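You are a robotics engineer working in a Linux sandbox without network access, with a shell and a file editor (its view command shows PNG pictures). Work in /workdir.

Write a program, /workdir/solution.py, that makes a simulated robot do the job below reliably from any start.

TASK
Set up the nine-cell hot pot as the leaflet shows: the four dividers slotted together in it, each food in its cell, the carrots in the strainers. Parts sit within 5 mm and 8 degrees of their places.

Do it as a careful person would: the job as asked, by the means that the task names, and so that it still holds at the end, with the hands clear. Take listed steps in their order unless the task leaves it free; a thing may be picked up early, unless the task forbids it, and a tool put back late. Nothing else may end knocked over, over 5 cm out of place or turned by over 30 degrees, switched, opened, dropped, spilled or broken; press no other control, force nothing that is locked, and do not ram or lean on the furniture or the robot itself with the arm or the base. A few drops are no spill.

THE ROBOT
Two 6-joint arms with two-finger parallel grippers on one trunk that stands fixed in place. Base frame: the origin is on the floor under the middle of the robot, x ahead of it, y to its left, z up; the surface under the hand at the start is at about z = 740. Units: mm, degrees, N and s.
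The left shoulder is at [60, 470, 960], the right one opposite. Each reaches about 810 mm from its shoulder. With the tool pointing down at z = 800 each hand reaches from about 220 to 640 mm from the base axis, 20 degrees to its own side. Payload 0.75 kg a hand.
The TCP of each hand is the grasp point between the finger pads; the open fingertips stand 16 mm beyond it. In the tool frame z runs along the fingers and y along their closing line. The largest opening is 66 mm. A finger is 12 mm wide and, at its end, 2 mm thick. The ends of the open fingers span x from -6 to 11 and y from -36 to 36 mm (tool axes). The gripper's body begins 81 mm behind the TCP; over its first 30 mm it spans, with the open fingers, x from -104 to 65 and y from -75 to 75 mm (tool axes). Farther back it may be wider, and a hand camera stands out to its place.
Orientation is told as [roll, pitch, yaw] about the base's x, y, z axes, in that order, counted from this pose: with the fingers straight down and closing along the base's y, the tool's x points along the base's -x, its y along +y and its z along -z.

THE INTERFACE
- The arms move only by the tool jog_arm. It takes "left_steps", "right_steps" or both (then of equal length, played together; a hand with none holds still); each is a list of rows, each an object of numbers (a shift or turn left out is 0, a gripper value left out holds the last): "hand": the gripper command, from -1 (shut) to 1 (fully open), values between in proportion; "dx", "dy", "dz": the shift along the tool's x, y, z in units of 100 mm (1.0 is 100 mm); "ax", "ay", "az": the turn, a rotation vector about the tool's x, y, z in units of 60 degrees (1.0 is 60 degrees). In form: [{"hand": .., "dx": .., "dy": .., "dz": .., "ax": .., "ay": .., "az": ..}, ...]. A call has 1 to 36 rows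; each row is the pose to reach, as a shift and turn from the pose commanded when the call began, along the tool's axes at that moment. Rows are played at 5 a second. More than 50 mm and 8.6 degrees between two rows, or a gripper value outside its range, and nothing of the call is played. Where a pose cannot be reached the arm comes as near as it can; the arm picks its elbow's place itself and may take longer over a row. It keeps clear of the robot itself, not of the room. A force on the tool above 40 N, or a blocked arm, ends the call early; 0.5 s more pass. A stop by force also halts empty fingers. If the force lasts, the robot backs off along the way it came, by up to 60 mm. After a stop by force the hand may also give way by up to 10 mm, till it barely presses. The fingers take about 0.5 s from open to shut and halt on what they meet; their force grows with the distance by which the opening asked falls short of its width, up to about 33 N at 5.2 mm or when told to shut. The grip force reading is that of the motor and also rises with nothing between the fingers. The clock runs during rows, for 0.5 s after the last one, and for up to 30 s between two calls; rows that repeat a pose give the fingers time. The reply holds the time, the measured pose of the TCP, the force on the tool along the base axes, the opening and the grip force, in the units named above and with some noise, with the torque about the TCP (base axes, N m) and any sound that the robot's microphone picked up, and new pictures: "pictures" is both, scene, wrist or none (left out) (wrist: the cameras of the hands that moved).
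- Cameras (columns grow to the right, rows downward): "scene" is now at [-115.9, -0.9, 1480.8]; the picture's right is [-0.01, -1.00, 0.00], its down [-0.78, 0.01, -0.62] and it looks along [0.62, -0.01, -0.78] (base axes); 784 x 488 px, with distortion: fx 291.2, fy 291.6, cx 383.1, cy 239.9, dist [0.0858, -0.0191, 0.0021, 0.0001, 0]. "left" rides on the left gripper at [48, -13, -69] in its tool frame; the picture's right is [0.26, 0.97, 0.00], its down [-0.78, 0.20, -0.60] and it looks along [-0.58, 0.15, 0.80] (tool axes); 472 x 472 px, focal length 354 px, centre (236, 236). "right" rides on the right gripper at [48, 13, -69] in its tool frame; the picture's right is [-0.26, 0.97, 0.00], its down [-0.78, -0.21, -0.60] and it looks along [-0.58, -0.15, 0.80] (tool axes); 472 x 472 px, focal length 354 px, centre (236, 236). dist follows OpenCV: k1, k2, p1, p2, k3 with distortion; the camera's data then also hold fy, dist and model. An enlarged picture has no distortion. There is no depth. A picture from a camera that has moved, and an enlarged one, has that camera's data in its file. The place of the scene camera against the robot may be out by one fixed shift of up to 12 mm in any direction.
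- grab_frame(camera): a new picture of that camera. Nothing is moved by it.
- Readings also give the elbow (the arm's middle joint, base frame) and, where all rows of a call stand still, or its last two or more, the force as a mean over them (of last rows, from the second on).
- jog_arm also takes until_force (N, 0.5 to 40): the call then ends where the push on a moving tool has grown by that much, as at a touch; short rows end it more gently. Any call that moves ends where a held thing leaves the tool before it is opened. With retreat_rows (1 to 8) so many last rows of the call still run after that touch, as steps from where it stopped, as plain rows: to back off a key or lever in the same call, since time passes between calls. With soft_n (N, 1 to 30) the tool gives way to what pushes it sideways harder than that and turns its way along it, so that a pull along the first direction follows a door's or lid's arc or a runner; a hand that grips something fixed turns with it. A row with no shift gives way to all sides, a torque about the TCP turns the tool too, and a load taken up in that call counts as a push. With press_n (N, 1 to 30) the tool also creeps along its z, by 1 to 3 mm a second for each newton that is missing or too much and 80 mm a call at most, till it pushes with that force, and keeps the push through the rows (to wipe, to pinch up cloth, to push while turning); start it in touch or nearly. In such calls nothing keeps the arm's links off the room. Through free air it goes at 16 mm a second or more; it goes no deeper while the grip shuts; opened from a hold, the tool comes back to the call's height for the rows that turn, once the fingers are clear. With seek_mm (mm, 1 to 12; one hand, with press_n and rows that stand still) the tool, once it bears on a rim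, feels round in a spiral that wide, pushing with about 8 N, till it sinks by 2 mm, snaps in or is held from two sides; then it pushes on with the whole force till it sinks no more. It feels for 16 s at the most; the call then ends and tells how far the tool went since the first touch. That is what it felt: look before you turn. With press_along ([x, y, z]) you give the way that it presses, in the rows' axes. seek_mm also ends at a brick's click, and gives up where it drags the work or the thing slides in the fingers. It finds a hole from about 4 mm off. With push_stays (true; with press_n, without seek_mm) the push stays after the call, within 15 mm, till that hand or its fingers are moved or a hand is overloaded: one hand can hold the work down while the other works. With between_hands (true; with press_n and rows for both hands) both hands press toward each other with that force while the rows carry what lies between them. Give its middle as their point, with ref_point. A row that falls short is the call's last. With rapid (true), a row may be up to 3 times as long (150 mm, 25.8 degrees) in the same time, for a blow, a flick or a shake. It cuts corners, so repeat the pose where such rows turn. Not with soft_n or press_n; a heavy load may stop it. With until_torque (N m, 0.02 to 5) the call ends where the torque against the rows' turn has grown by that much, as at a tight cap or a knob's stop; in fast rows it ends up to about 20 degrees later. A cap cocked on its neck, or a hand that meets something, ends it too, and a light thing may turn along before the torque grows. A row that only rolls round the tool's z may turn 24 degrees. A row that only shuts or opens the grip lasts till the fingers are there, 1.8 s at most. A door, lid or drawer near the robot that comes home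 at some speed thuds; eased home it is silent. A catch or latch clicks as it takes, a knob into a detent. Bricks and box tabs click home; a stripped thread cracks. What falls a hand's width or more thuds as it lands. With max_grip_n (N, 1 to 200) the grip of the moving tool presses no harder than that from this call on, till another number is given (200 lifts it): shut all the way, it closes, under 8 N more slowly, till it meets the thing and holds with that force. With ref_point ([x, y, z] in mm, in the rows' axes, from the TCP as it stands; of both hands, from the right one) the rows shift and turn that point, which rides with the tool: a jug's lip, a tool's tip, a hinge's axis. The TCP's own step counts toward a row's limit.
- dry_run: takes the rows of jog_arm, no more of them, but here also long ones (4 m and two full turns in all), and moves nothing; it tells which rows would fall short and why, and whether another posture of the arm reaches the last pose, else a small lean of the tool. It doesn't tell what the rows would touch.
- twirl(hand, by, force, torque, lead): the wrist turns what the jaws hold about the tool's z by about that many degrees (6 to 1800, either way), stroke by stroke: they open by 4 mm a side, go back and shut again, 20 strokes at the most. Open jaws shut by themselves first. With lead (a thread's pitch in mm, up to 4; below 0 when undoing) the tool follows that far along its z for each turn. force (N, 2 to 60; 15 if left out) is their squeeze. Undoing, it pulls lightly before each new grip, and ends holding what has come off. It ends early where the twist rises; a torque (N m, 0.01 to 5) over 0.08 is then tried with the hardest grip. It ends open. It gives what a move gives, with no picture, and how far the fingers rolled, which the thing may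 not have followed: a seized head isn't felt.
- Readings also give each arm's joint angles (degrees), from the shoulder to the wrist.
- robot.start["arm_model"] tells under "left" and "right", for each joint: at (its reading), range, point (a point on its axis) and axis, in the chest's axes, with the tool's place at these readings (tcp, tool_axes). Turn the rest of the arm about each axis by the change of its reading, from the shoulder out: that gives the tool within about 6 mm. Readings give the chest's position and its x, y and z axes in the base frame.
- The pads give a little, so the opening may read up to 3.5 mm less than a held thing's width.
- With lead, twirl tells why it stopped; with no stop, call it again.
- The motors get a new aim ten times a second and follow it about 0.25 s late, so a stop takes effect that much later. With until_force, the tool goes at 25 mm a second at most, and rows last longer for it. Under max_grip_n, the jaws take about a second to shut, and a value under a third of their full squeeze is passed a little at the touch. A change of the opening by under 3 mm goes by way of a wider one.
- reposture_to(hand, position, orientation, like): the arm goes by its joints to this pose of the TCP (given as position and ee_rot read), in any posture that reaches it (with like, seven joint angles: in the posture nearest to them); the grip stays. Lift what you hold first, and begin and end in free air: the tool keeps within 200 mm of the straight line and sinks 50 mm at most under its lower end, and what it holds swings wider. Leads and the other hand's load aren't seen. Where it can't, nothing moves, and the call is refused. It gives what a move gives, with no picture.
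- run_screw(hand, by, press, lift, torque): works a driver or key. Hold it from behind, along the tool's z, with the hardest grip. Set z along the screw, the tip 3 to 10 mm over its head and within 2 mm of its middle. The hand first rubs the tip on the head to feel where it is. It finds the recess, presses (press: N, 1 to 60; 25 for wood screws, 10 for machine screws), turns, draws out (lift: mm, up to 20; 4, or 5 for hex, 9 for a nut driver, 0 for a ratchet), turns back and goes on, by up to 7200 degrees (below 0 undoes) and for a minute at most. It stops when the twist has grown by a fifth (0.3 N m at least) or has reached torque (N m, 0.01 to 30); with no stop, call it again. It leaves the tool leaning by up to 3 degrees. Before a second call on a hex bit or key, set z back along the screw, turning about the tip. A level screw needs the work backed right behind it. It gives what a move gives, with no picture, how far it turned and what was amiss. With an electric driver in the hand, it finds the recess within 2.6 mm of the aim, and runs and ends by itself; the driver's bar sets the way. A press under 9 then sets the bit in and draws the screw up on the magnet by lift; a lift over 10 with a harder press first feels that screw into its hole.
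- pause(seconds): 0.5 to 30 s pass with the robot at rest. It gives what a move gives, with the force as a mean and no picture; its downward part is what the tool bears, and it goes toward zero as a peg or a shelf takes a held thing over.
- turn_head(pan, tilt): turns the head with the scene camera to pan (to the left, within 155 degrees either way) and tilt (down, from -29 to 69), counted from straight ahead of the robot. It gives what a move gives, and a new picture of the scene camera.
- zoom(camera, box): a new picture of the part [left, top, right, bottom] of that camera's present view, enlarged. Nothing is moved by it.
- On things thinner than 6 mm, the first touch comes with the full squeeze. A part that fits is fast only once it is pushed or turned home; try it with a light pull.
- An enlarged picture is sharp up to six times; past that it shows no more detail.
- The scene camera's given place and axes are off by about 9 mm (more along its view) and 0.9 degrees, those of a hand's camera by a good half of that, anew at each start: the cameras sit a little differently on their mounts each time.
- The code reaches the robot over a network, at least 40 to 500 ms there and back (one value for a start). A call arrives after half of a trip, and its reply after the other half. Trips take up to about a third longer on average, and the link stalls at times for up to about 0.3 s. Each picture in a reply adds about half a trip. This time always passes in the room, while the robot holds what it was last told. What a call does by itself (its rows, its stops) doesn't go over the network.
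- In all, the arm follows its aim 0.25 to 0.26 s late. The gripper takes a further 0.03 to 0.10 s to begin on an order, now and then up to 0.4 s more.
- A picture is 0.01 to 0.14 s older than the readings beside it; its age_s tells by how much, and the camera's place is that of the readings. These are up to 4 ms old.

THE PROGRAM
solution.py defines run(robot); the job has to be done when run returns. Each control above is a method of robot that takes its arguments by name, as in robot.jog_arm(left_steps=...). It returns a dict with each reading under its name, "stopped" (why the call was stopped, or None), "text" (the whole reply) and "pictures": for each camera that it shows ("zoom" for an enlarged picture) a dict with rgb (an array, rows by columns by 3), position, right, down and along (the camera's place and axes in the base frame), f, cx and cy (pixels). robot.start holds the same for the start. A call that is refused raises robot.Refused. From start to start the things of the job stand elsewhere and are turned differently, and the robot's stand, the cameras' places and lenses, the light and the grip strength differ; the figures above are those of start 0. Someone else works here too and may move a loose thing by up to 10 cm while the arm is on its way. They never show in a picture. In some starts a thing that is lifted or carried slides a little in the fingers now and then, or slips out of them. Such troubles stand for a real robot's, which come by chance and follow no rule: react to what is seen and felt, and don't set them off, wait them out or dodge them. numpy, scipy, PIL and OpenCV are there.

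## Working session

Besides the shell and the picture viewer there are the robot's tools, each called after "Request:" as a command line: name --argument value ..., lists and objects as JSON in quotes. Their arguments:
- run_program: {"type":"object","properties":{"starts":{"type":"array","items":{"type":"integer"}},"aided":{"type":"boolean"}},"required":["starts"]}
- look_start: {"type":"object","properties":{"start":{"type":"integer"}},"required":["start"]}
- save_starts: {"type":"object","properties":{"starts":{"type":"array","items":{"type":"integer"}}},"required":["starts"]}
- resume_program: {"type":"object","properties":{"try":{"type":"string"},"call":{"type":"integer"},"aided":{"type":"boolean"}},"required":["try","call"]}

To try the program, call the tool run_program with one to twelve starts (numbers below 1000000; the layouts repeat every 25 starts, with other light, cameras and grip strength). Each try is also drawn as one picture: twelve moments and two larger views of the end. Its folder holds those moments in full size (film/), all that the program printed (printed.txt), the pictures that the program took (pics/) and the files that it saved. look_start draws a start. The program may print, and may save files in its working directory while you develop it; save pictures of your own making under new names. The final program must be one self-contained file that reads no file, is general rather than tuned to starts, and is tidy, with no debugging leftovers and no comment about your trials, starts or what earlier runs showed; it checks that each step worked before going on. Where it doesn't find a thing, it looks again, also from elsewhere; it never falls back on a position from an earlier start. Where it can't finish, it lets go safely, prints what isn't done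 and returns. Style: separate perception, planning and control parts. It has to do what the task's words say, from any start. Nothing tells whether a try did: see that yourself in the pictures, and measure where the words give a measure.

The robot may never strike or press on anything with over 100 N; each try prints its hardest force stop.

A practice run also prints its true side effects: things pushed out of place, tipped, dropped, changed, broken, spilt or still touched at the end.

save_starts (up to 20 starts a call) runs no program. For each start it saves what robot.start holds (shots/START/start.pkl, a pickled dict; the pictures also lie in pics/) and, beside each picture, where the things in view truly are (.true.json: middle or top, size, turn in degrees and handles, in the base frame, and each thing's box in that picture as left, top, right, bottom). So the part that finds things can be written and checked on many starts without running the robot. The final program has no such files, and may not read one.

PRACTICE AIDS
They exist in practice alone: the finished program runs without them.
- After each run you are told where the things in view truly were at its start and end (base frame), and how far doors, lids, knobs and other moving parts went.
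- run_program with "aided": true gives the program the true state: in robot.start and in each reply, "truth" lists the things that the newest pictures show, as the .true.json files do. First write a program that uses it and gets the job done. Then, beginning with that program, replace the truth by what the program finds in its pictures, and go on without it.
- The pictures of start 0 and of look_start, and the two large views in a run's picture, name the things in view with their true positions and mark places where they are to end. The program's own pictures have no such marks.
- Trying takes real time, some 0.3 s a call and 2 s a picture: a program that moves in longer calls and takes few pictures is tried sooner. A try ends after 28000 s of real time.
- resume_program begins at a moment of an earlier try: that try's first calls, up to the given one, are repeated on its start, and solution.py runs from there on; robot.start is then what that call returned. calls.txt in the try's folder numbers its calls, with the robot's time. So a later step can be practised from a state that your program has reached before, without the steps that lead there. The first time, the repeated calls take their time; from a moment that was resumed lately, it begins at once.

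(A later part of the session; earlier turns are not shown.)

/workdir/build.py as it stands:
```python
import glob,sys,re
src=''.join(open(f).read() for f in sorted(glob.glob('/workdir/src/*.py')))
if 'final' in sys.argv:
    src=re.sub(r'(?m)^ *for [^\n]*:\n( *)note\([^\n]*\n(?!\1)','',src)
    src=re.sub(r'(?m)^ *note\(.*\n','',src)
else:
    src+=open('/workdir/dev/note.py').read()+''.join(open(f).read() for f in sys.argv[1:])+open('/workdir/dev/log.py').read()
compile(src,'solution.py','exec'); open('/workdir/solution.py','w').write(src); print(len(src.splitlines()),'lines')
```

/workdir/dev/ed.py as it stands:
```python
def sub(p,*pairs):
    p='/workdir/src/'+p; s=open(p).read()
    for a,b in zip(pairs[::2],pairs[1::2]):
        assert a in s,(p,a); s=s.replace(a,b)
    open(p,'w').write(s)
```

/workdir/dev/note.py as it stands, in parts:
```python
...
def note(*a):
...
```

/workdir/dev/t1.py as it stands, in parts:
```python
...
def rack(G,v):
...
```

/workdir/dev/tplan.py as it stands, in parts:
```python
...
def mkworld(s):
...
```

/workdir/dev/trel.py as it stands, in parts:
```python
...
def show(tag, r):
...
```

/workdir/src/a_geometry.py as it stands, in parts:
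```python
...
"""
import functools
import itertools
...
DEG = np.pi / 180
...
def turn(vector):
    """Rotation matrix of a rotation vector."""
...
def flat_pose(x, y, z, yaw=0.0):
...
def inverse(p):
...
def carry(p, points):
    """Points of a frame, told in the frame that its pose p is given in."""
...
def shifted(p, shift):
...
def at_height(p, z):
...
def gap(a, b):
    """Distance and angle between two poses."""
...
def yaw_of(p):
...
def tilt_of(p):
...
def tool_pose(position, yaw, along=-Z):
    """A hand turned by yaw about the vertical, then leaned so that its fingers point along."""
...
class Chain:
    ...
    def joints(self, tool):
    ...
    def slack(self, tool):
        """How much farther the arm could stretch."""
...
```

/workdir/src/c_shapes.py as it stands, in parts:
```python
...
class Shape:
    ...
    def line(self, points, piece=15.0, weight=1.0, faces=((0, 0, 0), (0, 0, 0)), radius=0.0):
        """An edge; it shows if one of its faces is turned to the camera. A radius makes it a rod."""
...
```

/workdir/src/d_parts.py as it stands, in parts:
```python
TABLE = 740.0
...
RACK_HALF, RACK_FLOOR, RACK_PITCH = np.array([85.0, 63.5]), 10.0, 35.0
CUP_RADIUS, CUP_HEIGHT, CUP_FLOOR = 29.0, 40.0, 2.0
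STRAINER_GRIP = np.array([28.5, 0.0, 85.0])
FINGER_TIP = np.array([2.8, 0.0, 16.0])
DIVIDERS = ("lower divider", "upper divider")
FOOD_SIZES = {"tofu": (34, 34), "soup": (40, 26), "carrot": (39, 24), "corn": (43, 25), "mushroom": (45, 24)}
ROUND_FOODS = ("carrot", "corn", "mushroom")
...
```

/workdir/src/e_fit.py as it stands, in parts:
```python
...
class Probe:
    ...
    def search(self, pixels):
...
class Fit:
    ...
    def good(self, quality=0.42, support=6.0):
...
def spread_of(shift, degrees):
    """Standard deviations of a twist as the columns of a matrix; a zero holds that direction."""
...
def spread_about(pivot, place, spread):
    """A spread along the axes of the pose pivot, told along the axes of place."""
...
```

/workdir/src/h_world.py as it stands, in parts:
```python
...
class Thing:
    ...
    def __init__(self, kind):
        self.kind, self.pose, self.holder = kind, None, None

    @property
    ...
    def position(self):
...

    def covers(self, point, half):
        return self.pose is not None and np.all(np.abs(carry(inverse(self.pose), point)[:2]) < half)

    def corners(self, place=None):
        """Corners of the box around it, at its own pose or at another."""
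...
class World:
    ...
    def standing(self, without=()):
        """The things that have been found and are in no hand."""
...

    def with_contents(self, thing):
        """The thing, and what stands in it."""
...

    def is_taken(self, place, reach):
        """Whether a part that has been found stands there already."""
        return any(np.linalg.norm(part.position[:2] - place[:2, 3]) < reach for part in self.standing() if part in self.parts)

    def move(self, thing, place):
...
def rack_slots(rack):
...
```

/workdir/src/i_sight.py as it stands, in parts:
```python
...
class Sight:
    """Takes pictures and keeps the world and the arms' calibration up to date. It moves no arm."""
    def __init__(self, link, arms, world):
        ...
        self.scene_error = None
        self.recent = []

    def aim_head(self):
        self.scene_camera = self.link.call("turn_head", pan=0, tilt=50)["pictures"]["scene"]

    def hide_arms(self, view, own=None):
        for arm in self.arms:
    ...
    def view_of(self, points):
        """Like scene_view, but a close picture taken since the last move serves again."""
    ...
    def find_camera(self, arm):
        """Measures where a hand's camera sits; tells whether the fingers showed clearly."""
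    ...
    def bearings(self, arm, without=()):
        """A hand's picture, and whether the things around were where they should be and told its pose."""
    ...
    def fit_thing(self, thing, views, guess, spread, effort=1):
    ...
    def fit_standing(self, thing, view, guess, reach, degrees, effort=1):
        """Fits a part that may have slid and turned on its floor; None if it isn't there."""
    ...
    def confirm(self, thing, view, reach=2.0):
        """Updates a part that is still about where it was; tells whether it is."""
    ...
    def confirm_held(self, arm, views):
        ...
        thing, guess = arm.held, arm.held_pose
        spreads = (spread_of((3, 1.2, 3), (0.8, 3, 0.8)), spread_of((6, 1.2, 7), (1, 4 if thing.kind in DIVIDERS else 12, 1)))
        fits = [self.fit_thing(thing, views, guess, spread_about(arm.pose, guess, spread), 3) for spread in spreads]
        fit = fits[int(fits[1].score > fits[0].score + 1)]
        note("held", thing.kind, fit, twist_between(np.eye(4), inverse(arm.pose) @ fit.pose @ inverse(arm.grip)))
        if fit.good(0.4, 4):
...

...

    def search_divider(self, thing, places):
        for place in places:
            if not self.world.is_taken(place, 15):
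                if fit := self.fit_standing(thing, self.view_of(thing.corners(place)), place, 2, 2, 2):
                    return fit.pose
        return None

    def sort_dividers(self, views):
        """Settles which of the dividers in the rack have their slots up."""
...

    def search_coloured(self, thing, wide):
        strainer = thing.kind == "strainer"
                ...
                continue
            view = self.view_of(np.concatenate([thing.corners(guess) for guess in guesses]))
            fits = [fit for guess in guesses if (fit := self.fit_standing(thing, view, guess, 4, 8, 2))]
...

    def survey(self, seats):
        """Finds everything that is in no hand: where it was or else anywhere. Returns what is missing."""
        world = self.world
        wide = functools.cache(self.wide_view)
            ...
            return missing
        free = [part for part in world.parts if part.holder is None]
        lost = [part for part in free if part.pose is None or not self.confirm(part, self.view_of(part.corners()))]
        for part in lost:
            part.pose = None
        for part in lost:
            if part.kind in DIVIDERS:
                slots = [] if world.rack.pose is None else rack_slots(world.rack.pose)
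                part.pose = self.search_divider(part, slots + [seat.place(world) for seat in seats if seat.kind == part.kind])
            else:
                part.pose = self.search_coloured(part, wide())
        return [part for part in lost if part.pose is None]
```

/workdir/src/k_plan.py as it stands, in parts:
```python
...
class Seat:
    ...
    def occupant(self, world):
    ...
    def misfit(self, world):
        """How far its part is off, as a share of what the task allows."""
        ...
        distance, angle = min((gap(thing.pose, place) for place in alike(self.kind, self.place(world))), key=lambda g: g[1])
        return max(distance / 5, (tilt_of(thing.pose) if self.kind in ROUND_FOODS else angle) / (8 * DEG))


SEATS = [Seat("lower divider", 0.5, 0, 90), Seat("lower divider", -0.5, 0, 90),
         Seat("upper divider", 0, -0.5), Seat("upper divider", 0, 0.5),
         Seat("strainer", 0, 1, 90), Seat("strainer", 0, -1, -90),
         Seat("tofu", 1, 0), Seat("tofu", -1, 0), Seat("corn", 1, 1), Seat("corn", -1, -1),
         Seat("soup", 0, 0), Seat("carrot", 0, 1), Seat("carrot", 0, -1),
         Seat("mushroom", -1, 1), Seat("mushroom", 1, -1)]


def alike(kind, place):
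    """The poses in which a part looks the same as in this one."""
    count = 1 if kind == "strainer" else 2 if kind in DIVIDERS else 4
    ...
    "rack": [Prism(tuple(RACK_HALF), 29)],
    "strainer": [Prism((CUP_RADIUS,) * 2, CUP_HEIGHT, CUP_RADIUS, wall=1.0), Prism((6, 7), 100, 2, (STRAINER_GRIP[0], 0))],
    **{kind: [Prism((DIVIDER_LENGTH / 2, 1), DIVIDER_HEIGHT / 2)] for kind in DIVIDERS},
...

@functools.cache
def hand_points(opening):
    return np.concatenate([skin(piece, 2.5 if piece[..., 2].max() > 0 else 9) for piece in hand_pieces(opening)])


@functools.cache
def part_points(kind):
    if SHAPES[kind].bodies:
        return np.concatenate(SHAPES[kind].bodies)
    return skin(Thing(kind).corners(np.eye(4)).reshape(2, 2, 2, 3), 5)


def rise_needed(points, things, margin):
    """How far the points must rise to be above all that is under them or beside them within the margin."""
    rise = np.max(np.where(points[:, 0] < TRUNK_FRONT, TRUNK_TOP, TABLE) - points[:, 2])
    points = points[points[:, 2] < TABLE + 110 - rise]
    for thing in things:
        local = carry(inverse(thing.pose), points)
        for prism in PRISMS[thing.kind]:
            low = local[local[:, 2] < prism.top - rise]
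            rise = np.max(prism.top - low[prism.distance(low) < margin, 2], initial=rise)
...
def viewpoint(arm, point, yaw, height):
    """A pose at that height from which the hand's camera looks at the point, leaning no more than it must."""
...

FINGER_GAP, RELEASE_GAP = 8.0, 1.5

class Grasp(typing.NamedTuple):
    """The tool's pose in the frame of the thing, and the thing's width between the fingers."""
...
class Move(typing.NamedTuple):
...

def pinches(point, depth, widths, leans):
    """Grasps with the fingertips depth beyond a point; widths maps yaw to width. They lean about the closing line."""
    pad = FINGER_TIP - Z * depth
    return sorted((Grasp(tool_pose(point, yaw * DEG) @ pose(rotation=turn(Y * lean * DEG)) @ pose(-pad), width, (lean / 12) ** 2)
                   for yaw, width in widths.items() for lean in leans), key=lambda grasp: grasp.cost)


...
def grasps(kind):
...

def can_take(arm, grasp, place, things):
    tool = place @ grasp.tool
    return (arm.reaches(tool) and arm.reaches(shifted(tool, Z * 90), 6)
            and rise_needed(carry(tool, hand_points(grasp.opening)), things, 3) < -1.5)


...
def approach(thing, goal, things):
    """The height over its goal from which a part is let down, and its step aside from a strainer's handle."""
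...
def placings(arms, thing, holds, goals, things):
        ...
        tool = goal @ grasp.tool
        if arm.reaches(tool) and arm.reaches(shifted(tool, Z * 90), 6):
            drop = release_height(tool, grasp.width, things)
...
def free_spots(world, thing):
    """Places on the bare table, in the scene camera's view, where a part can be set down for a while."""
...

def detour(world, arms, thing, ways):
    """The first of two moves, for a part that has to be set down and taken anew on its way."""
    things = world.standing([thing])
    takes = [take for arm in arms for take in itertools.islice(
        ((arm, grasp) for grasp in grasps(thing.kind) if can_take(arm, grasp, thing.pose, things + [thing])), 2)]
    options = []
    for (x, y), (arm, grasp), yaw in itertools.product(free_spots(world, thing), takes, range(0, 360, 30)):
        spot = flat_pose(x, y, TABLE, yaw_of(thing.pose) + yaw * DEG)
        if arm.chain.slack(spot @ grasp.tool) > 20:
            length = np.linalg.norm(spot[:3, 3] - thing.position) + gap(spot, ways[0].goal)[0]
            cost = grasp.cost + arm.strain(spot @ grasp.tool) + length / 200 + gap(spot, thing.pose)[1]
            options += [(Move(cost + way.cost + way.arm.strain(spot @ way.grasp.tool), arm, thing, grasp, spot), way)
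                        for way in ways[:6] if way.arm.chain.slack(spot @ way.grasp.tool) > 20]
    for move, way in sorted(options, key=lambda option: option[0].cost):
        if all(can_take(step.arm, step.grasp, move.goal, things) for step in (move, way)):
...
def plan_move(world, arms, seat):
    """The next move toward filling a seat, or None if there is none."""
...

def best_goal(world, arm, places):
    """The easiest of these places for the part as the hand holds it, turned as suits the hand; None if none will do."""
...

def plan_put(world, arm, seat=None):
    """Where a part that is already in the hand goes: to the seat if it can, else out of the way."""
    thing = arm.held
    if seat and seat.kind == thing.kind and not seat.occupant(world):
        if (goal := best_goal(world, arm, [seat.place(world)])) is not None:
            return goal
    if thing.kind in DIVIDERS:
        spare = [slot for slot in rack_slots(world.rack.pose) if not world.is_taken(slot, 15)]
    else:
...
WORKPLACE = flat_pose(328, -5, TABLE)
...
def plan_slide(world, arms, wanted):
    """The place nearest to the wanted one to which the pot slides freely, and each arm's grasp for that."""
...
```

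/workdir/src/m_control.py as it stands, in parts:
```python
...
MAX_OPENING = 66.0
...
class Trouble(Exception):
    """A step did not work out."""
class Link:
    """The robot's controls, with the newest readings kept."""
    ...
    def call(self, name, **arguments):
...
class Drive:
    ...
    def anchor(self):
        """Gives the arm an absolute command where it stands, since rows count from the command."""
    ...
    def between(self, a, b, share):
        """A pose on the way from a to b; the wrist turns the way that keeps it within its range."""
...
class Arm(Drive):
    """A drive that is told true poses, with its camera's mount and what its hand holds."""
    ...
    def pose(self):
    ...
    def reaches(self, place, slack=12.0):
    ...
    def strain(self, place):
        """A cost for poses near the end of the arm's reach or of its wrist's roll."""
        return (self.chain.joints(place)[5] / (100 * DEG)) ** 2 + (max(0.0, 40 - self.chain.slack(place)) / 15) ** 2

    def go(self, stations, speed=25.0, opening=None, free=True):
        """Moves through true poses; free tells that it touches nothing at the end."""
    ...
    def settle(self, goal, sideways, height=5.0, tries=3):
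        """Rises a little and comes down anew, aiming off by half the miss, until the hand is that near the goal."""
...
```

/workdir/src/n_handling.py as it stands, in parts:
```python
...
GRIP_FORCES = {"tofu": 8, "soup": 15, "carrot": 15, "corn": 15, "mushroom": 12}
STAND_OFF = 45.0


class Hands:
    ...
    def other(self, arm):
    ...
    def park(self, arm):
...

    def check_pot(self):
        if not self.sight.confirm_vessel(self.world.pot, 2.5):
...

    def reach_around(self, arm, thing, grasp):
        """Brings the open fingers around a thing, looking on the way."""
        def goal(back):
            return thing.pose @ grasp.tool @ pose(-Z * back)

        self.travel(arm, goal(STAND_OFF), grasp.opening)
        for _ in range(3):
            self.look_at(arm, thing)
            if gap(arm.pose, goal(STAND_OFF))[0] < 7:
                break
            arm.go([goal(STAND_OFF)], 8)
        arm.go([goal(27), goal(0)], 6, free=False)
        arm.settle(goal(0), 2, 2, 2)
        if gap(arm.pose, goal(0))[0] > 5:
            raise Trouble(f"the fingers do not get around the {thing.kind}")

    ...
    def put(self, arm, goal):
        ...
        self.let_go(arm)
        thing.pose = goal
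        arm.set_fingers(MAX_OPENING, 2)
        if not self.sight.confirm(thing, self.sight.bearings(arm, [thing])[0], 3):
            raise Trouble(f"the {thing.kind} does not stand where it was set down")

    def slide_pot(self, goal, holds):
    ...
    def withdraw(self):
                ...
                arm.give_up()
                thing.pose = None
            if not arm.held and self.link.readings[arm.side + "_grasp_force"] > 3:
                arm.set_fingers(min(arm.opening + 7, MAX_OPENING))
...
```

```bash
cd /workdir/dev; PYTHONPATH=. python - <<'E'
from ed import sub
sub('d_parts.py','29.0, 40.0, 2.0','29.0, 40.0, 4.0')
sub('k_plan.py',
'''        return max(distance / 5, (tilt_of(thing.pose) if self.kind in ROUND_FOODS else angle) / (8 * DEG))
''','''        return max(distance / 5, (tilt_of(thing.pose) if self.kind in ROUND_FOODS else angle) / (8 * DEG))

    def builds_on(self, other):
        """Dividers go in one after the other and before all else, and a strainer before its carrot."""
        same_cell = np.allclose(self.in_pot[:2, 3], other.in_pot[:2, 3])
        return SEATS.index(other) < SEATS.index(self) and (other.kind in DIVIDERS or same_cell)

    def is_due(self, world, allowed):
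        """Whether its part is to be brought or set right now."""
        if self.kind in DIVIDERS and any(other.occupant(world) for other in SEATS if other.builds_on(self)):
            return False
        return self.misfit(world) > allowed and all(other.occupant(world) for other in SEATS if self.builds_on(other))
''',
'CUP_HEIGHT, CUP_RADIUS, wall=1.0)','CUP_HEIGHT + 1.5, CUP_RADIUS, wall=7)',
'FINGER_GAP, RELEASE_GAP = 8.0, 1.5','FINGER_GAP, RELEASE_GAP, STAND_OFF = 8.0, 1.5, 45.0',
'''def pinches(point, depth, widths, leans):
    """Grasps with the fingertips depth beyond a point; widths maps yaw to width. They lean about the closing line."""
    pad = FINGER_TIP - Z * depth
    return sorted((Grasp(tool_pose(point, yaw * DEG) @ pose(rotation=turn(Y * lean * DEG)) @ pose(-pad), width, (lean / 12) ** 2)
                   for yaw, width in widths.items() for lean in leans), key=lambda grasp: grasp.cost)
''','''def pinches(point, depth, widths, leans, cost=0.0):
    """Grasps with the fingertips depth beyond a point; widths maps yaw to width. They lean about the closing line."""
    def tool(yaw, lean):
        return tool_pose(point, yaw * DEG) @ pose(rotation=turn(Y * lean * DEG)) @ pose(Z * depth - FINGER_TIP)

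    return sorted((Grasp(tool(yaw, lean), width, cost + (lean / 12) ** 2) for yaw, width in widths.items() for lean in leans),
                  key=lambda grasp: grasp.cost)
''',
'''def can_take(arm, grasp, place, things):
    tool = place @ grasp.tool
    return (arm.reaches(tool) and arm.reaches(shifted(tool, Z * 90), 6)
''','''@functools.cache
def far_grasps(kind):
    """For a strainer at the end of the arm's reach: the fingertips just get hold of its grip, askew if need be."""
    widths = dict.fromkeys(range(0, 360, 10) if kind == "strainer" else (), 15)
    return pinches(STRAINER_GRIP + Z * 5, 4, widths, range(-70, -44, 2), 12)


def stand_off(tool):
    """Where the hand has a look before it goes there: above, or behind if its camera hangs low."""
    return shifted(tool, STAND_OFF * (Z if tool[2, 0] > 0 else -tool[:3, 2]))


def can_work_at(arm, tool):
    return arm.reaches(tool, 3) and arm.reaches(shifted(tool, Z * 90), 3)


def can_take(arm, grasp, place, things):
    tool = place @ grasp.tool
    return (can_work_at(arm, tool) and arm.reaches(stand_off(tool), 3)
''',
'if arm.reaches(tool) and arm.reaches(shifted(tool, Z * 90), 6):','if can_work_at(arm, tool):',
'''def detour(world, arms, thing, ways):
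    """The first of two moves, for a part that has to be set down and taken anew on its way."""
    things = world.standing([thing])
    takes = [take for arm in arms for take in itertools.islice(
        ((arm, grasp) for grasp in grasps(thing.kind) if can_take(arm, grasp, thing.pose, things + [thing])), 2)]
    options = []
    for (x, y), (arm, grasp), yaw in itertools.product(free_spots(world, thing), takes, range(0, 360, 30)):
        spot = flat_pose(x, y, TABLE, yaw_of(thing.pose) + yaw * DEG)
        if arm.chain.slack(spot @ grasp.tool) > 20:
            length = np.linalg.norm(spot[:3, 3] - thing.position) + gap(spot, ways[0].goal)[0]
            cost = grasp.cost + arm.strain(spot @ grasp.tool) + length / 200 + gap(spot, thing.pose)[1]
            options += [(Move(cost + way.cost + way.arm.strain(spot @ way.grasp.tool), arm, thing, grasp, spot), way)
                        for way in ways[:6] if way.arm.chain.slack(spot @ way.grasp.tool) > 20]
''','''def takings(arms, thing, holds, things):
    """The ways to get at the thing where it stands, best first."""
    return sorted((Move(grasp.cost + arm.strain(thing.pose @ grasp.tool), arm, thing, grasp, thing.pose)
                   for arm in arms for grasp in holds if can_take(arm, grasp, thing.pose, things)), key=lambda move: move.cost)


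def detour(world, arms, thing, ways):
    """The first of two moves, for a part that has to be set down and taken anew on its way."""
    things = world.standing([thing])
    takes = takings(arms, thing, grasps(thing.kind) + far_grasps(thing.kind), world.standing())[:3]
    options = []
    for (x, y), take, yaw in itertools.product(free_spots(world, thing), takes, range(0, 360, 30)):
        spot = flat_pose(x, y, TABLE, yaw_of(thing.pose) + yaw * DEG)
        if take.arm.chain.reaches(spot @ take.grasp.tool, 20):
            length = np.linalg.norm(spot[:3, 3] - thing.position) + gap(spot, ways[0].goal)[0]
            cost = take.cost + take.arm.strain(spot @ take.grasp.tool) + length / 200 + gap(spot, thing.pose)[1]
            options += [(take._replace(cost=cost + way.cost + way.arm.strain(spot @ way.grasp.tool), goal=spot), way)
                        for way in ways[:6] if way.arm.chain.slack(spot @ way.grasp.tool) > 20]
''',
'''def best_goal(world, arm, places):''','''def plan_nudge(world, arms, seat):
    """A way to draw a food to its place with the fingertips on its top, as the fingers have no room beside it."""
    thing = seat.occupant(world)
    place = flat_pose(*seat.place(world)[:2, 3], thing.position[2], yaw_of(thing.pose if thing.kind in ROUND_FOODS else world.pot.pose))
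    goal = min(alike(thing.kind, place), key=lambda turned: gap(turned, thing.pose)[1])
    touches = pinches(Z * FOOD_SIZES[thing.kind][1], 0, dict.fromkeys(range(0, 360, 30), 8), range(-15, 16, 5))
    takes = takings(arms, thing, touches, world.standing([thing]))
    return takes[0]._replace(goal=goal) if takes else None


def best_goal(world, arm, places):''',
'''def plan_put(world, arm, seat=None):
    """Where a part that is already in the hand goes: to the seat if it can, else out of the way."""
    thing = arm.held
    if seat and seat.kind == thing.kind and not seat.occupant(world):
        if (goal := best_goal(world, arm, [seat.place(world)])) is not None:
            return goal
''','''def plan_put(world, arm, seats=()):
    """Where a part that is already in the hand goes: to one of the seats if it can, else out of the way."""
    thing = arm.held
    for seat in seats:
        if seat.kind == thing.kind and not seat.occupant(world):
            if (goal := best_goal(world, arm, [seat.place(world)])) is not None:
                return goal
''')
sub('m_control.py',
'''        return (self.chain.joints(place)[5] / (100 * DEG)) ** 2 + (max(0.0, 40 - self.chain.slack(place)) / 15) ** 2
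''','''        slack = self.chain.slack(place)
        return (self.chain.joints(place)[5] / (100 * DEG)) ** 2 + (max(0, 40 - slack) / 15) ** 2 + (max(0, 20 - slack) / 3) ** 2
''')
sub('i_sight.py',
'''    def aim_head(self):
        self.scene_camera = self.link.call("turn_head", pan=0, tilt=50)["pictures"]["scene"]
''','''    def aim_head(self):
        """Turns the head to the table, a little differently each time."""
        self.scene_camera = self.link.call("turn_head", pan=next(self.pans), tilt=50)["pictures"]["scene"]
''',
'''        self.recent = []

''','''        self.recent = []
        self.pans = itertools.cycle((0, 8, -8))

''',
'''        spreads = (spread_of((3, 1.2, 3), (0.8, 3, 0.8)), spread_of((6, 1.2, 7), (1, 4 if thing.kind in DIVIDERS else 12, 1)))
        fits = [self.fit_thing(thing, views, guess, spread_about(arm.pose, guess, spread), 3) for spread in spreads]
        fit = fits[int(fits[1].score > fits[0].score + 1)]
''','''        spreads = [(arm.pose, spread_of((3, 1.2, 3), (0.8, 3, 0.8))),
                   (arm.pose, spread_of((6, 1.2, 7), (1, 4 if thing.kind in DIVIDERS else 12, 1)))]
        if thing.kind == "strainer":
            spreads.append((guess @ pose(STRAINER_GRIP), spread_of(2, (1.5, 1.5, 20))))
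        fits = [self.fit_thing(thing, views, guess, spread_about(pivot, guess, spread), 3) for pivot, spread in spreads]
        fit = max(fits, key=lambda other: other.score + (other is fits[0]))
''',
'''    def search_divider(self, thing, places):
        for place in places:
            if not self.world.is_taken(place, 15):
                if fit := self.fit_standing(thing, self.view_of(thing.corners(place)), place, 2, 2, 2):
                    return fit.pose
        return None
''','''    def search_places(self, thing, places, view_of):
        for place in places:
            if not self.world.is_taken(place, thing.kind):
                fit = self.fit_standing(thing, view_of(thing.corners(place)), place, 2, 2, 2)
                if fit and (thing.kind in DIVIDERS or fit.good(0.55)):
                    return fit.pose
        return None
''',
'def search_coloured(self, thing, wide):','def search_coloured(self, thing, wide, view_of):',
'view = self.view_of(np.concatenate([thing.corners(guess) for guess in guesses]))','view = view_of(np.concatenate([thing.corners(guess) for guess in guesses]))',
'''    def survey(self, seats):
        """Finds everything that is in no hand: where it was or else anywhere. Returns what is missing."""
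''','''    def search_lost(self, seats, wide, view_of):
        """Looks for the lost parts all over a wide view, and at the places that are made for them."""
        world = self.world
        for part in world.lost():
            places = [seat.place(world) for seat in seats if seat.kind == part.kind]
            if part.kind not in DIVIDERS:
                part.pose = self.search_coloured(part, wide, view_of)
            elif world.rack.pose is not None:
                places = rack_slots(world.rack.pose) + places
            if part.pose is None:
                part.pose = self.search_places(part, places, view_of)

    def survey(self, seats):
        """Finds everything that is in no hand: where it was or else anywhere. Returns the vessels that do not show."""
''',
'''        lost = [part for part in free if part.pose is None or not self.confirm(part, self.view_of(part.corners()))]
        for part in lost:
            part.pose = None
        for part in lost:
            if part.kind in DIVIDERS:
                slots = [] if world.rack.pose is None else rack_slots(world.rack.pose)
                part.pose = self.search_divider(part, slots + [seat.place(world) for seat in seats if seat.kind == part.kind])
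            else:
                part.pose = self.search_coloured(part, wide())
        return [part for part in lost if part.pose is None]
''','''        for part in [part for part in free if not self.confirm(part, self.view_of(part.corners()))]:
            part.lose()
        if world.lost():
            self.search_lost(seats, wide(), self.view_of)
        return missing
''',
'free = [part for part in world.parts if part.holder is None]','free = [part for part in world.standing() if part in world.parts]')
sub('h_world.py',
'''        self.kind, self.pose, self.holder = kind, None, None
''','''        self.kind, self.pose, self.holder, self.last_seen = kind, None, None, None
''',
'''    def covers(self''','''    def lose(self):
        self.last_seen, self.pose = self.position, None

    def covers(self''',
'''    def with_contents(self''','''    def lost(self):
        return [part for part in self.parts if part.pose is None]

    def with_contents(self''',
'''    def is_taken(self, place, reach):
        """Whether a part that has been found stands there already."""
        return any(np.linalg.norm(part.position[:2] - place[:2, 3]) < reach for part in self.standing() if part in self.parts)
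''','''    def is_taken(self, place, kind):
        """Whether a part stands there already that leaves no room for one of this kind."""
        rivals = FOOD_SIZES if kind in FOOD_SIZES else DIVIDERS if kind in DIVIDERS else (kind,)
        return any(np.linalg.norm(part.position[:2] - place[:2, 3]) < 20 for part in self.standing() if part.kind in rivals)
''')
sub('k_plan.py','world.is_taken(slot, 15)','world.is_taken(slot, thing.kind)')
sub('n_handling.py',
'STAND_OFF = 45.0\n','SEARCH_SPOTS = [np.array([x, y, TABLE]) for y in (-260, -1, 260) for x in (400, 660)]\nNUDGE_DEPTH = 4.0\n',
'''    def check_pot(self):''','''    def search(self, seats):
        """Looks for the lost parts with the hands' cameras: where they were last seen, then all over the table."""
        for spot in [part.last_seen for part in self.world.lost() if part.last_seen is not None] + SEARCH_SPOTS:
            arm = min(self.arms, key=lambda arm: np.linalg.norm(spot - arm.chain.shoulder))
            goal = viewpoint(arm, spot, 0, 930)
            if self.world.lost() and goal is not None:
                self.park(self.other(arm))
                self.travel(arm, goal, MAX_OPENING)
                view = self.sight.bearings(arm)[0]
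                self.sight.search_lost(seats, view, lambda points: view)

    def check_pot(self):''',
'''        def goal(back):
            return thing.pose @ grasp.tool @ pose(-Z * back)

        self.travel(arm, goal(STAND_OFF), grasp.opening)
        for _ in range(3):
            self.look_at(arm, thing)
            if gap(arm.pose, goal(STAND_OFF))[0] < 7:
                break
            arm.go([goal(STAND_OFF)], 8)
        arm.go([goal(27), goal(0)], 6, free=False)
        arm.settle(goal(0), 2, 2, 2)
        if gap(arm.pose, goal(0))[0] > 5:
''','''        goal = self.hover(arm, thing, grasp)
        arm.go([arm.between(goal, stand_off(goal), 0.6), goal], 6, free=False)
        arm.settle(goal, 2, 2, 2)
        if gap(arm.pose, goal)[0] > 5:
''',
'''    def reach_around(self, arm, thing, grasp):
        """Brings the open fingers around a thing, looking on the way."""
''','''    def hover(self, arm, thing, grasp):
        """Brings the open fingers over a thing and has a close look at it; returns the tool's pose for the grasp."""
        self.travel(arm, stand_off(thing.pose @ grasp.tool), grasp.opening)
        for _ in range(3):
            self.look_at(arm, thing)
            goal = thing.pose @ grasp.tool
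            if gap(arm.pose, stand_off(goal))[0] < 7:
                break
            arm.go([stand_off(goal)], 8)
        return goal

    def reach_around(self, arm, thing, grasp):
''',
'''        thing.pose = goal
        arm.set_fingers(MAX_OPENING, 2)
        if not self.sight.confirm(thing, self.sight.bearings(arm, [thing])[0], 3):
            raise Trouble(f"the {thing.kind} does not stand where it was set down")
''','''        self.check_result(arm, thing, goal)

    def check_result(self, arm, thing, goal):
        thing.pose = goal
        arm.set_fingers(MAX_OPENING, 2)
        if not self.sight.confirm(thing, self.sight.bearings(arm, [thing])[0], 3):
            raise Trouble(f"the {thing.kind} does not stand where it was left")

    def set_aside(self, arm, goal):
        """Sets the held part down on a spare place by feel alone."""
        tool = goal @ inverse(arm.grip)
        self.park(self.other(arm))
        self.travel(arm, shifted(tool, Z * approach(arm.held, goal, self.world.standing())[0]))
        with contextlib.suppress(Trouble):
            self.lower(arm, tool)
        self.let_go(arm)

    def nudge(self, arm, thing, touch, goal):
        """Draws a food a few millimetres, with the fingertips pressed lightly on its top."""
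        self.park(self.other(arm))
        start = self.hover(arm, thing, touch)
        arm.go([shifted(start, Z * 25)], 8, touch.width)
        arm.go([shifted(start, -Z * NUDGE_DEPTH)], 4, free=False)
        end = at_height(goal @ inverse(thing.pose) @ arm.pose, start[2, 3] - NUDGE_DEPTH)
        for _ in range(3):
            arm.go([end], 2, free=False)
            if np.linalg.norm(arm.pose[:2, 3] - end[:2, 3]) < 1.5:
                break
        self.rise(arm, 55)
        self.check_result(arm, thing, goal)
''',
'''                thing.pose = None
''','''                thing.lose()
''')
sub('a_geometry.py','import functools','import contextlib\nimport functools')
E
cat > ../src/p_job.py <<'E'


# ======================================================================================
# The job
# ======================================================================================

MOVES_PER_SEAT, MAX_FETCHES, MAX_SEARCHES, MAX_TROUBLES = 8, 6, 4, 25
MISFIT_TO_MEND = 0.75


class Job:
    def __init__(self, robot):
        self.link = Link(robot)
        self.arms = [Arm(self.link, "left"), Arm(self.link, "right")]
        self.world = World([seat.kind for seat in SEATS])
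        self.sight = Sight(self.link, self.arms, self.world)
        self.hands = Hands(self.link, self.arms, self.world, self.sight)
        self.tries = collections.Counter()
        self.home = self.workplace = None
        self.prepared = self.calibrated = self.pot_is_away = False

    def may_try(self, what, limit):
        self.tries[what] += 1
        return self.tries[what] <= limit

    def prepare(self):
        for arm in self.arms:
            arm.anchor()
        for arm in self.arms:
            self.hands.find_camera(arm)
        self.sight.aim_head()
        self.prepared = True

    def survey(self):
        self.hands.withdraw()
        missing = self.sight.survey(SEATS)
        note("missing", [thing.kind for thing in missing + self.world.lost()])
        note("world", self.world)
        for vessel in missing:
            if vessel is self.world.pot or vessel.pose is None:
                self.sight.aim_head()
                raise Trouble(f"the {vessel.kind} is not to be seen")

    def calibrate(self):
        left, right = self.arms
        world, hands = self.world, self.hands
        views = hands.take_bearings(left, world.rack, (40, -20, -70), 910)
        if len(views) < 2:
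            raise Trouble("the rack is not where it was")
        self.sight.sort_dividers(views)
        hands.take_bearings(left, world.pot, (0,), 900)
        if not hands.take_bearings(right, world.tray, (-30, 40), 910):
            raise Trouble("the tray is not where it was")
        hands.take_bearings(right, world.pot, (0,), 900)
        self.calibrated = True

    def slide(self, wanted):
        goal, holds = plan_slide(self.world, self.arms, wanted)
        if goal is not None and not self.pot_is_at(goal):
            self.hands.slide_pot(goal, holds)
            self.survey()
            if not self.pot_is_at(goal):
                raise Trouble("the pot has not come along")

    def pot_is_at(self, place):
        return place is not None and np.abs(self.world.pot.corners(place) - self.world.pot.corners()).max() < 20

    def fetch_pot(self):
        """Draws the pot near, so that the hands reach into all of its cells from above."""
        pot = self.world.pot
        self.home = pot.pose if self.home is None else self.home
        self.pot_is_away = True
        self.slide(WORKPLACE)
        for arm in self.arms[::-1]:
            self.hands.take_bearings(arm, pot, (-45, 0, 45), 890)
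        self.workplace = pot.pose

    def return_pot(self):
        self.slide(self.home)
        self.pot_is_away = False

    def due_seats(self):
        allowed = MISFIT_TO_MEND if self.pot_is_away else 1
        return [seat for seat in SEATS if self.tries[seat] < MOVES_PER_SEAT and seat.is_due(self.world, allowed)]

    def free_hand(self, arm):
        """Deals with a part that is still held after a trouble: on to its seat, else aside to be taken anew."""
        onward = self.may_try("held", 2)
        goal = plan_put(self.world, arm, [seat for seat in SEATS if onward and seat.is_due(self.world, 1)])
        if goal is None:
            raise Trouble(f"there is no place for the {arm.held.kind}")
        if onward:
            self.hands.put(arm, goal)
        else:
            self.hands.set_aside(arm, goal)
            self.survey()

    def serve(self, seat):
        """Makes one move toward a part sitting well in the seat; tells whether there was one."""
        move = plan_move(self.world, self.arms, seat)
        nudge = not move and seat.kind in FOOD_SIZES and seat.occupant(self.world) and plan_nudge(self.world, self.arms, seat)
        self.tries[seat] += bool(move or nudge)
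        self.tries["held"] = 0
        if move:
            note("move", seat.name, move.arm.side, move.cost, move.thing.pose, move.grasp.tool, move.goal)
            self.hands.pick(move.arm, move.thing, move.grasp)
            self.hands.put(move.arm, move.goal)
        elif nudge:
            note("nudge", seat.name, nudge.arm.side, nudge.cost, nudge.thing.pose, nudge.grasp.tool, nudge.goal)
            self.hands.nudge(nudge.arm, nudge.thing, nudge.grasp, nudge.goal)
        note("misfit", seat.name, seat.misfit(self.world))
        return bool(move or nudge)

    def step(self):
        """Does the next thing for the pot's contents; tells whether there was one."""
        holder = next((arm for arm in self.arms if arm.held), None)
        due = self.due_seats()
        if not self.calibrated:
            self.calibrate()
        elif holder:
            self.free_hand(holder)
        elif self.world.lost() and self.may_try("search", MAX_SEARCHES):
            self.hands.search(SEATS)
        elif due and not self.pot_is_at(self.workplace) and self.may_try("fetch", MAX_FETCHES):
            self.fetch_pot()
        elif not any(self.serve(seat) for seat in due):
            if not due or self.pot_is_at(WORKPLACE) or not self.may_try("fetch", MAX_FETCHES):
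                return False
            self.fetch_pot()
        return True

    def work(self):
        """Goes on from whatever state things are in, until a fresh look shows nothing more to do."""
        if not self.prepared:
            self.prepare()
        self.survey()
        while True:
            if self.step():
                while self.step():
                    pass
                self.survey()
            elif self.pot_is_away:
                self.return_pot()
            else:
                return self.hands.withdraw()

    def give_up(self):
        """Sets down what is still held, and takes the hands out of the way."""
        for arm in self.arms:
            with contextlib.suppress(Trouble):
                if arm.held:
                    goal = plan_put(self.world, arm)
                    self.hands.set_aside(arm, arm.held.pose if goal is None else goal)
        with contextlib.suppress(Trouble):
            self.hands.withdraw()

    def undone(self):
        if self.world.pot.pose is None:
            return ["everything, as the pot was not found"]
        return [seat.name for seat in SEATS if seat.misfit(self.world) > 1] + ["putting the pot back"] * self.pot_is_away


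def run(robot):
    job = Job(robot)
    for _ in range(MAX_TROUBLES):
        try:
            job.work()
            break
        except Trouble as trouble:
            print(f"Looking again, as {trouble}.")
            note("TROUBLE", trouble)
    else:
        job.give_up()
    undone = job.undone()
    print("Not done: " + "; ".join(undone) + "." if undone else "The hot pot is set up.")
E
cat note.py lib.py hv.py
```

```text
import time
DEV=dict(t0=time.time(),n=0,notes=[],echo=False)
def _fmt(a):
    f=lambda v:'['+' '.join('%.1f'%x for x in v)+']'
    if isinstance(a,Fit): return 'Fit(q%.2f s%.0f n%.1f)'%(a.quality,a.support,np.linalg.norm(a.state))
    if isinstance(a,World): return ''.join('\n      %s %s'%(t.kind,_fmt(t.pose))+(' inpot '+_fmt(inverse(a.pot.pose)@t.pose) if a.pot.covers(t.position,120) else '') for t in a.standing())
    if isinstance(a,np.ndarray):
        if a.shape==(4,4): return f(np.r_[a[:3,3],Rotation.from_matrix(a[:3,:3]@(TOOL_DOWN if a[2,2]<0 else np.eye(3))).as_euler('xyz',degrees=True)])
        if a.shape==(6,): return f(np.r_[a[:3],a[3:]/DEG])
        return f(a.ravel())
    if isinstance(a,(float,np.floating)): return '%.2f'%a
    return str(a)
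def note(*a):
    s='%d %.0f/%.0f '%(DEV['n'],time.process_time(),time.time()-DEV['t0'])+' '.join(map(_fmt,a)); DEV['notes'].append(s)
    if DEV['echo']: print(s)
import glob,sys,time
sys.path.insert(0,'/workdir/dev')
for _f in sorted(glob.glob('/workdir/src/*.py')): exec(compile(open(_f).read(),_f,'exec'))
exec(open('/workdir/dev/note.py').read()); DEV['echo']=True
from dl import *
def rd(p,s): r=p['rd']; return pose(r[s+'_position'],Rotation.from_euler('xyz',r[s+'_ee_rot'],degrees=True).as_matrix()@TOOL_DOWN)
def draw(view,shape,place,im=None,S=1,boxes=(),gamma=.8):
    if im is None:
        im=(255*(view.rgb/255)**gamma).astype('u1'); im[(view.blocked>0)]//=2
        im=cv2.resize(im,None,fx=S,fy=S,interpolation=cv2.INTER_CUBIC)
    pr=Probe(view,shape,place,spread_of(.01,.01),boxes)
    if len(pr.ends)==0: return im
    m,s,t=pr.match(place[None],0)
    for e,k in zip(view.project(carry(place,pr.ends)),s[0]/pr.weight):
        a=((e[0]*.8+e[1]*.2+.5)*S-.5)*16; b=((e[0]*.2+e[1]*.8+.5)*S-.5)*16
        cv2.line(im,tuple(a.astype(int)),tuple(b.astype(int)),(255,255,0) if k>.3 else (255,0,0),1,cv2.LINE_AA,4)
    return im
def tw(t): return np.r_[t[:3],t[3:]/DEG]
def P6(p): return np.r_[p[:3,3],Rotation.from_matrix(p[:3,:3]).as_euler('xyz',degrees=True)]
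from gen import *
FG,MOUNTS=pickle.load(open('/workdir/dev/mounts.pkl','rb'))
def fingers(o):
    return [np.array([(x,sy*(o/2+y),16-h) for h in(0,20,40,55) for x in(-1.7-.35*h,8.1+.21*h) for y in(.1*h,2+.44*h)]) for sy in(-1,1)]
def hview(p,run):
    v=View(p)
    if p['cam']!='scene':
        M,Mt=MOUNTS[run,p['cam']]; v.tool=v.told@inverse(M); v.pose=v.tool@Mt
        for f in fingers(p['rd'][p['cam']+'_gripper_width']): v.block(carry(v.tool,f),4)
    return v
def hspread(v,g,a,b):
    # spread of twist in object frame g caused by tool error
    T=inverse(g)@(v.tool if hasattr(v,'tool') else v.pose); R=T[:3,:3]; p=T[:3,3]; K=np.cross(np.eye(3),p)
    return np.block([[R,K@R],[np.zeros((3,3)),R]])@spread_of(a,b)
KIND={'square pot':'pot','strainer':'strainer','tofu cube':'tofu','soup base block':'soup','corn round':'corn','carrot round':'carrot','shiitake mushroom':'mushroom'}
def tscene(truth,kinds=None):
    L=[]
    for t in truth:
        if t['name']=='slotted divider': k='lower divider' if t['tilt']<90 else 'upper divider'; p=flat_pose(*t['centre'],t['yaw']*DEG)
        elif t['name'] in KIND:
            k=KIND[t['name']]; p=flat_pose(*t['centre'][:2],min(t['foot_top_z'][0],743.5),(t['yaw']+90*(k=='pot'))*DEG)
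            if k=='strainer': p=p@pose((-2.5,0,0))
        else: continue
        if kinds is None or k in kinds: L.append((k,p))
    return L
```

```bash
cd /workdir/dev; PYTHONPATH=. python - <<'E'
from ed import sub
sub('a_geometry.py','import contextlib','import collections\nimport contextlib')
sub('p_job.py','''    def return_pot(self):
''','''    def return_pot(self):
        """Slides the pot back; what could not be done by now is given up."""
        self.tries.update(dict.fromkeys(self.due_seats(), MOVES_PER_SEAT))
''')
E
cat > far.py <<'E'
from tplan import *
rng=np.random.default_rng(int(sys.argv[1]))
for n in range(int(sys.argv[2])):
    s0=rng.integers(25); J=mkworld(s0); W=J.world; W.move(W.pot,WORKPLACE)
    for seat in SEATS[:4]: next(t for t in W.parts if t.kind==seat.kind and not W.pot.covers(t.position,100)).pose=seat.place(W)
    S=[t for t in W.parts if t.kind=='strainer']; k=rng.integers(2); s=S[k]; S[1-k].pose=SEATS[4].place(W)
    a=rng.uniform(-1,1.6); s.pose=shifted(s.pose,rng.uniform(50,100)*np.array([np.cos(a),np.sin(a),0]))
    out='%d %s dist %.0f: '%(s0,P6(s.pose)[[0,1,5]].round(),np.linalg.norm(carry(s.pose,STRAINER_GRIP)-J.arms[1].chain.shoulder)); t=time.time()
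    for _ in range(3):
        if SEATS[5].occupant(W): break
        m=plan_move(W,J.arms,SEATS[5])
        if m is None: out+='NONE'; break
        out+=' | %s w%d slack %.0f q%s to %s q%s'%(m.arm.side,m.grasp.width,m.arm.chain.slack(s.pose@m.grasp.tool),(m.arm.chain.joints(s.pose@m.grasp.tool)[3:]/DEG).round(),P6(m.goal)[[0,1,5]].round(),(m.arm.chain.joints(m.goal@m.grasp.tool)[3:]/DEG).round()) if _==0 else ' | ok'; s.pose=m.goal
    print(out,'%.1fs'%(time.time()-t))
E
python far.py 0 24
```

```text
21 [ 758. -337. -101.] dist 714:  | right w12 slack 25 q[-24.  41.  37.] to [328. -81. -90.] q[-59.  44. 113.] 0.5s
1 [ 713. -111.  -94.] dist 743:  | right w12 slack 19 q[-63.  38.  80.] to [328. -81. -90.] q[-83.  58. 141.] 0.5s
12 [ 780. -235.  -95.] dist 759:  | right w12 slack 20 q[-58.  28.  69.] to [328. -81. -90.] q[-83.  58. 141.] 0.5s
13 [ 708. -272.  -73.] dist 691:  | right w12 slack 26 q[ 2. 48. -4.] to [328. -81. -90.] q[-42.  43.  95.] 0.5s
9 [ 773. -355.  -92.] dist 730:  | right w12 slack 30 q[-16.  30.  22.] to [328. -81. -90.] q[-66.  47. 121.] 0.5s
21 [ 710. -129. -102.] dist 729:  | right w12 slack 18 q[-64.  46.  85.] to [328. -81. -90.] q[-83.  58. 141.] 0.5s
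2 [ 753. -194. -103.] dist 742:  | right w12 slack 16 q[-62.  41.  80.] to [328. -81. -90.] q[-83.  58. 141.] 0.5s
0 [ 751. -148.  -84.] dist 766:  | right w12 slack 18 q[-53.  24.  62.] to [328. -81. -90.] q[-83.  58. 141.] 0.5s
6 [ 834. -300.  -89.] dist 799:  | right w12 slack 6 q[ -63.   13. -114.] to [ 355. -280. -149.] q[-53.  87. -24.] | ok 1.5s
20 [ 751. -258.  -95.] dist 725:  | right w12 slack 26 q[-30.  36.  43.] to [328. -81. -90.] q[-66.  47. 121.] 0.5s
21 [ 765. -321. -101.] dist 723:  | right w12 slack 27 q[-31.  36.  45.] to [328. -81. -90.] q[-66.  47. 121.] 0.5s
14 [ 772. -272.  -76.] dist 751:  | right w12 slack 23 q[ 2. 24. -2.] to [328. -81. -90.] q[-73.  50. 129.] 0.5s
10 [ 724. -112.  -84.] dist 757:  | right w12 slack 15 q[-44.  31.  55.] to [328. -81. -90.] q[-79.  54. 135.] 0.5s
13 [ 787. -142.  -87.] dist 800:  | right w15 slack 5 q[-42.  17.  45.] to [ 515.  -80. -117.] q[-80.  64. 125.] | ok 1.4s
17 [ 781. -345. -105.] dist 733:  | right w12 slack 26 q[-41.  34.  56.] to [328. -81. -90.] q[-73.  50. 129.] 0.6s
8 [ 817. -325. -104.] dist 771:  | right w15 slack 19 q[ 22.  20. -26.] to [ 515.  -80. -134.] q[-70.  56. 116.] | ok 2.0s
1 [ 706. -114.  -94.] dist 735:  | right w12 slack 20 q[-54.  40.  72.] to [328. -81. -90.] q[-79.  54. 135.] 0.5s
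7 [ 707. -155.  -72.] dist 729:  | right w12 slack 18 q[-7. 39. 11.] to [328. -81. -90.] q[-59.  44. 113.] 0.5s
16 [ 773. -233. -104.] dist 749:  | right w12 slack 14 q[-61.  39.  76.] to [328. -81. -90.] q[-83.  58. 141.] 0.5s
22 [ 717. -354. -112.] dist 667:  | right w12 slack 22 q[-16.  60.  40.] to [328. -81. -90.] q[-33.  43.  86.] 0.5s
14 [ 762. -214. -101.] dist 745:  | right w12 slack 20 q[-63.  36.  79.] to [328. -81. -90.] q[-83.  58. 141.] 0.5s
15 [ 782. -341.  -71.] dist 750:  | right w12 slack 20 q[ 23.  28. -30.] to [328. -81. -90.] q[-73.  50. 129.] 0.5s
22 [ 629. -130.  -80.] dist 667:  | right w12 slack 29 q[-11.  54.  26.] to [328. -81. -90.] q[-33.  43.  86.] 0.6s
15 [ 828. -149.  -65.] dist 845: NONE 0.8s
```

```bash
cd /workdir; cat > dev/x_perturb.py <<'E'


_pm=plan_move
def plan_move(world,arms,seat):
    m=_pm(world,arms,seat)
    if m and seat.kind not in DIVIDERS and not seat.occupant(world) and world.pot.covers(m.goal[:3,3],POT_WALL):
        a=np.random.uniform(0,6.3); r=4.5 if seat.kind in("carrot","strainer") else 6
        m=m._replace(goal=shifted(m.goal,r*np.array([np.cos(a),np.sin(a),0]))@flat_pose(0,0,0,9*DEG*(seat.kind=="soup")))
    return m
E
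python build.py dev/x_perturb.py
```

```text
2232 lines
```

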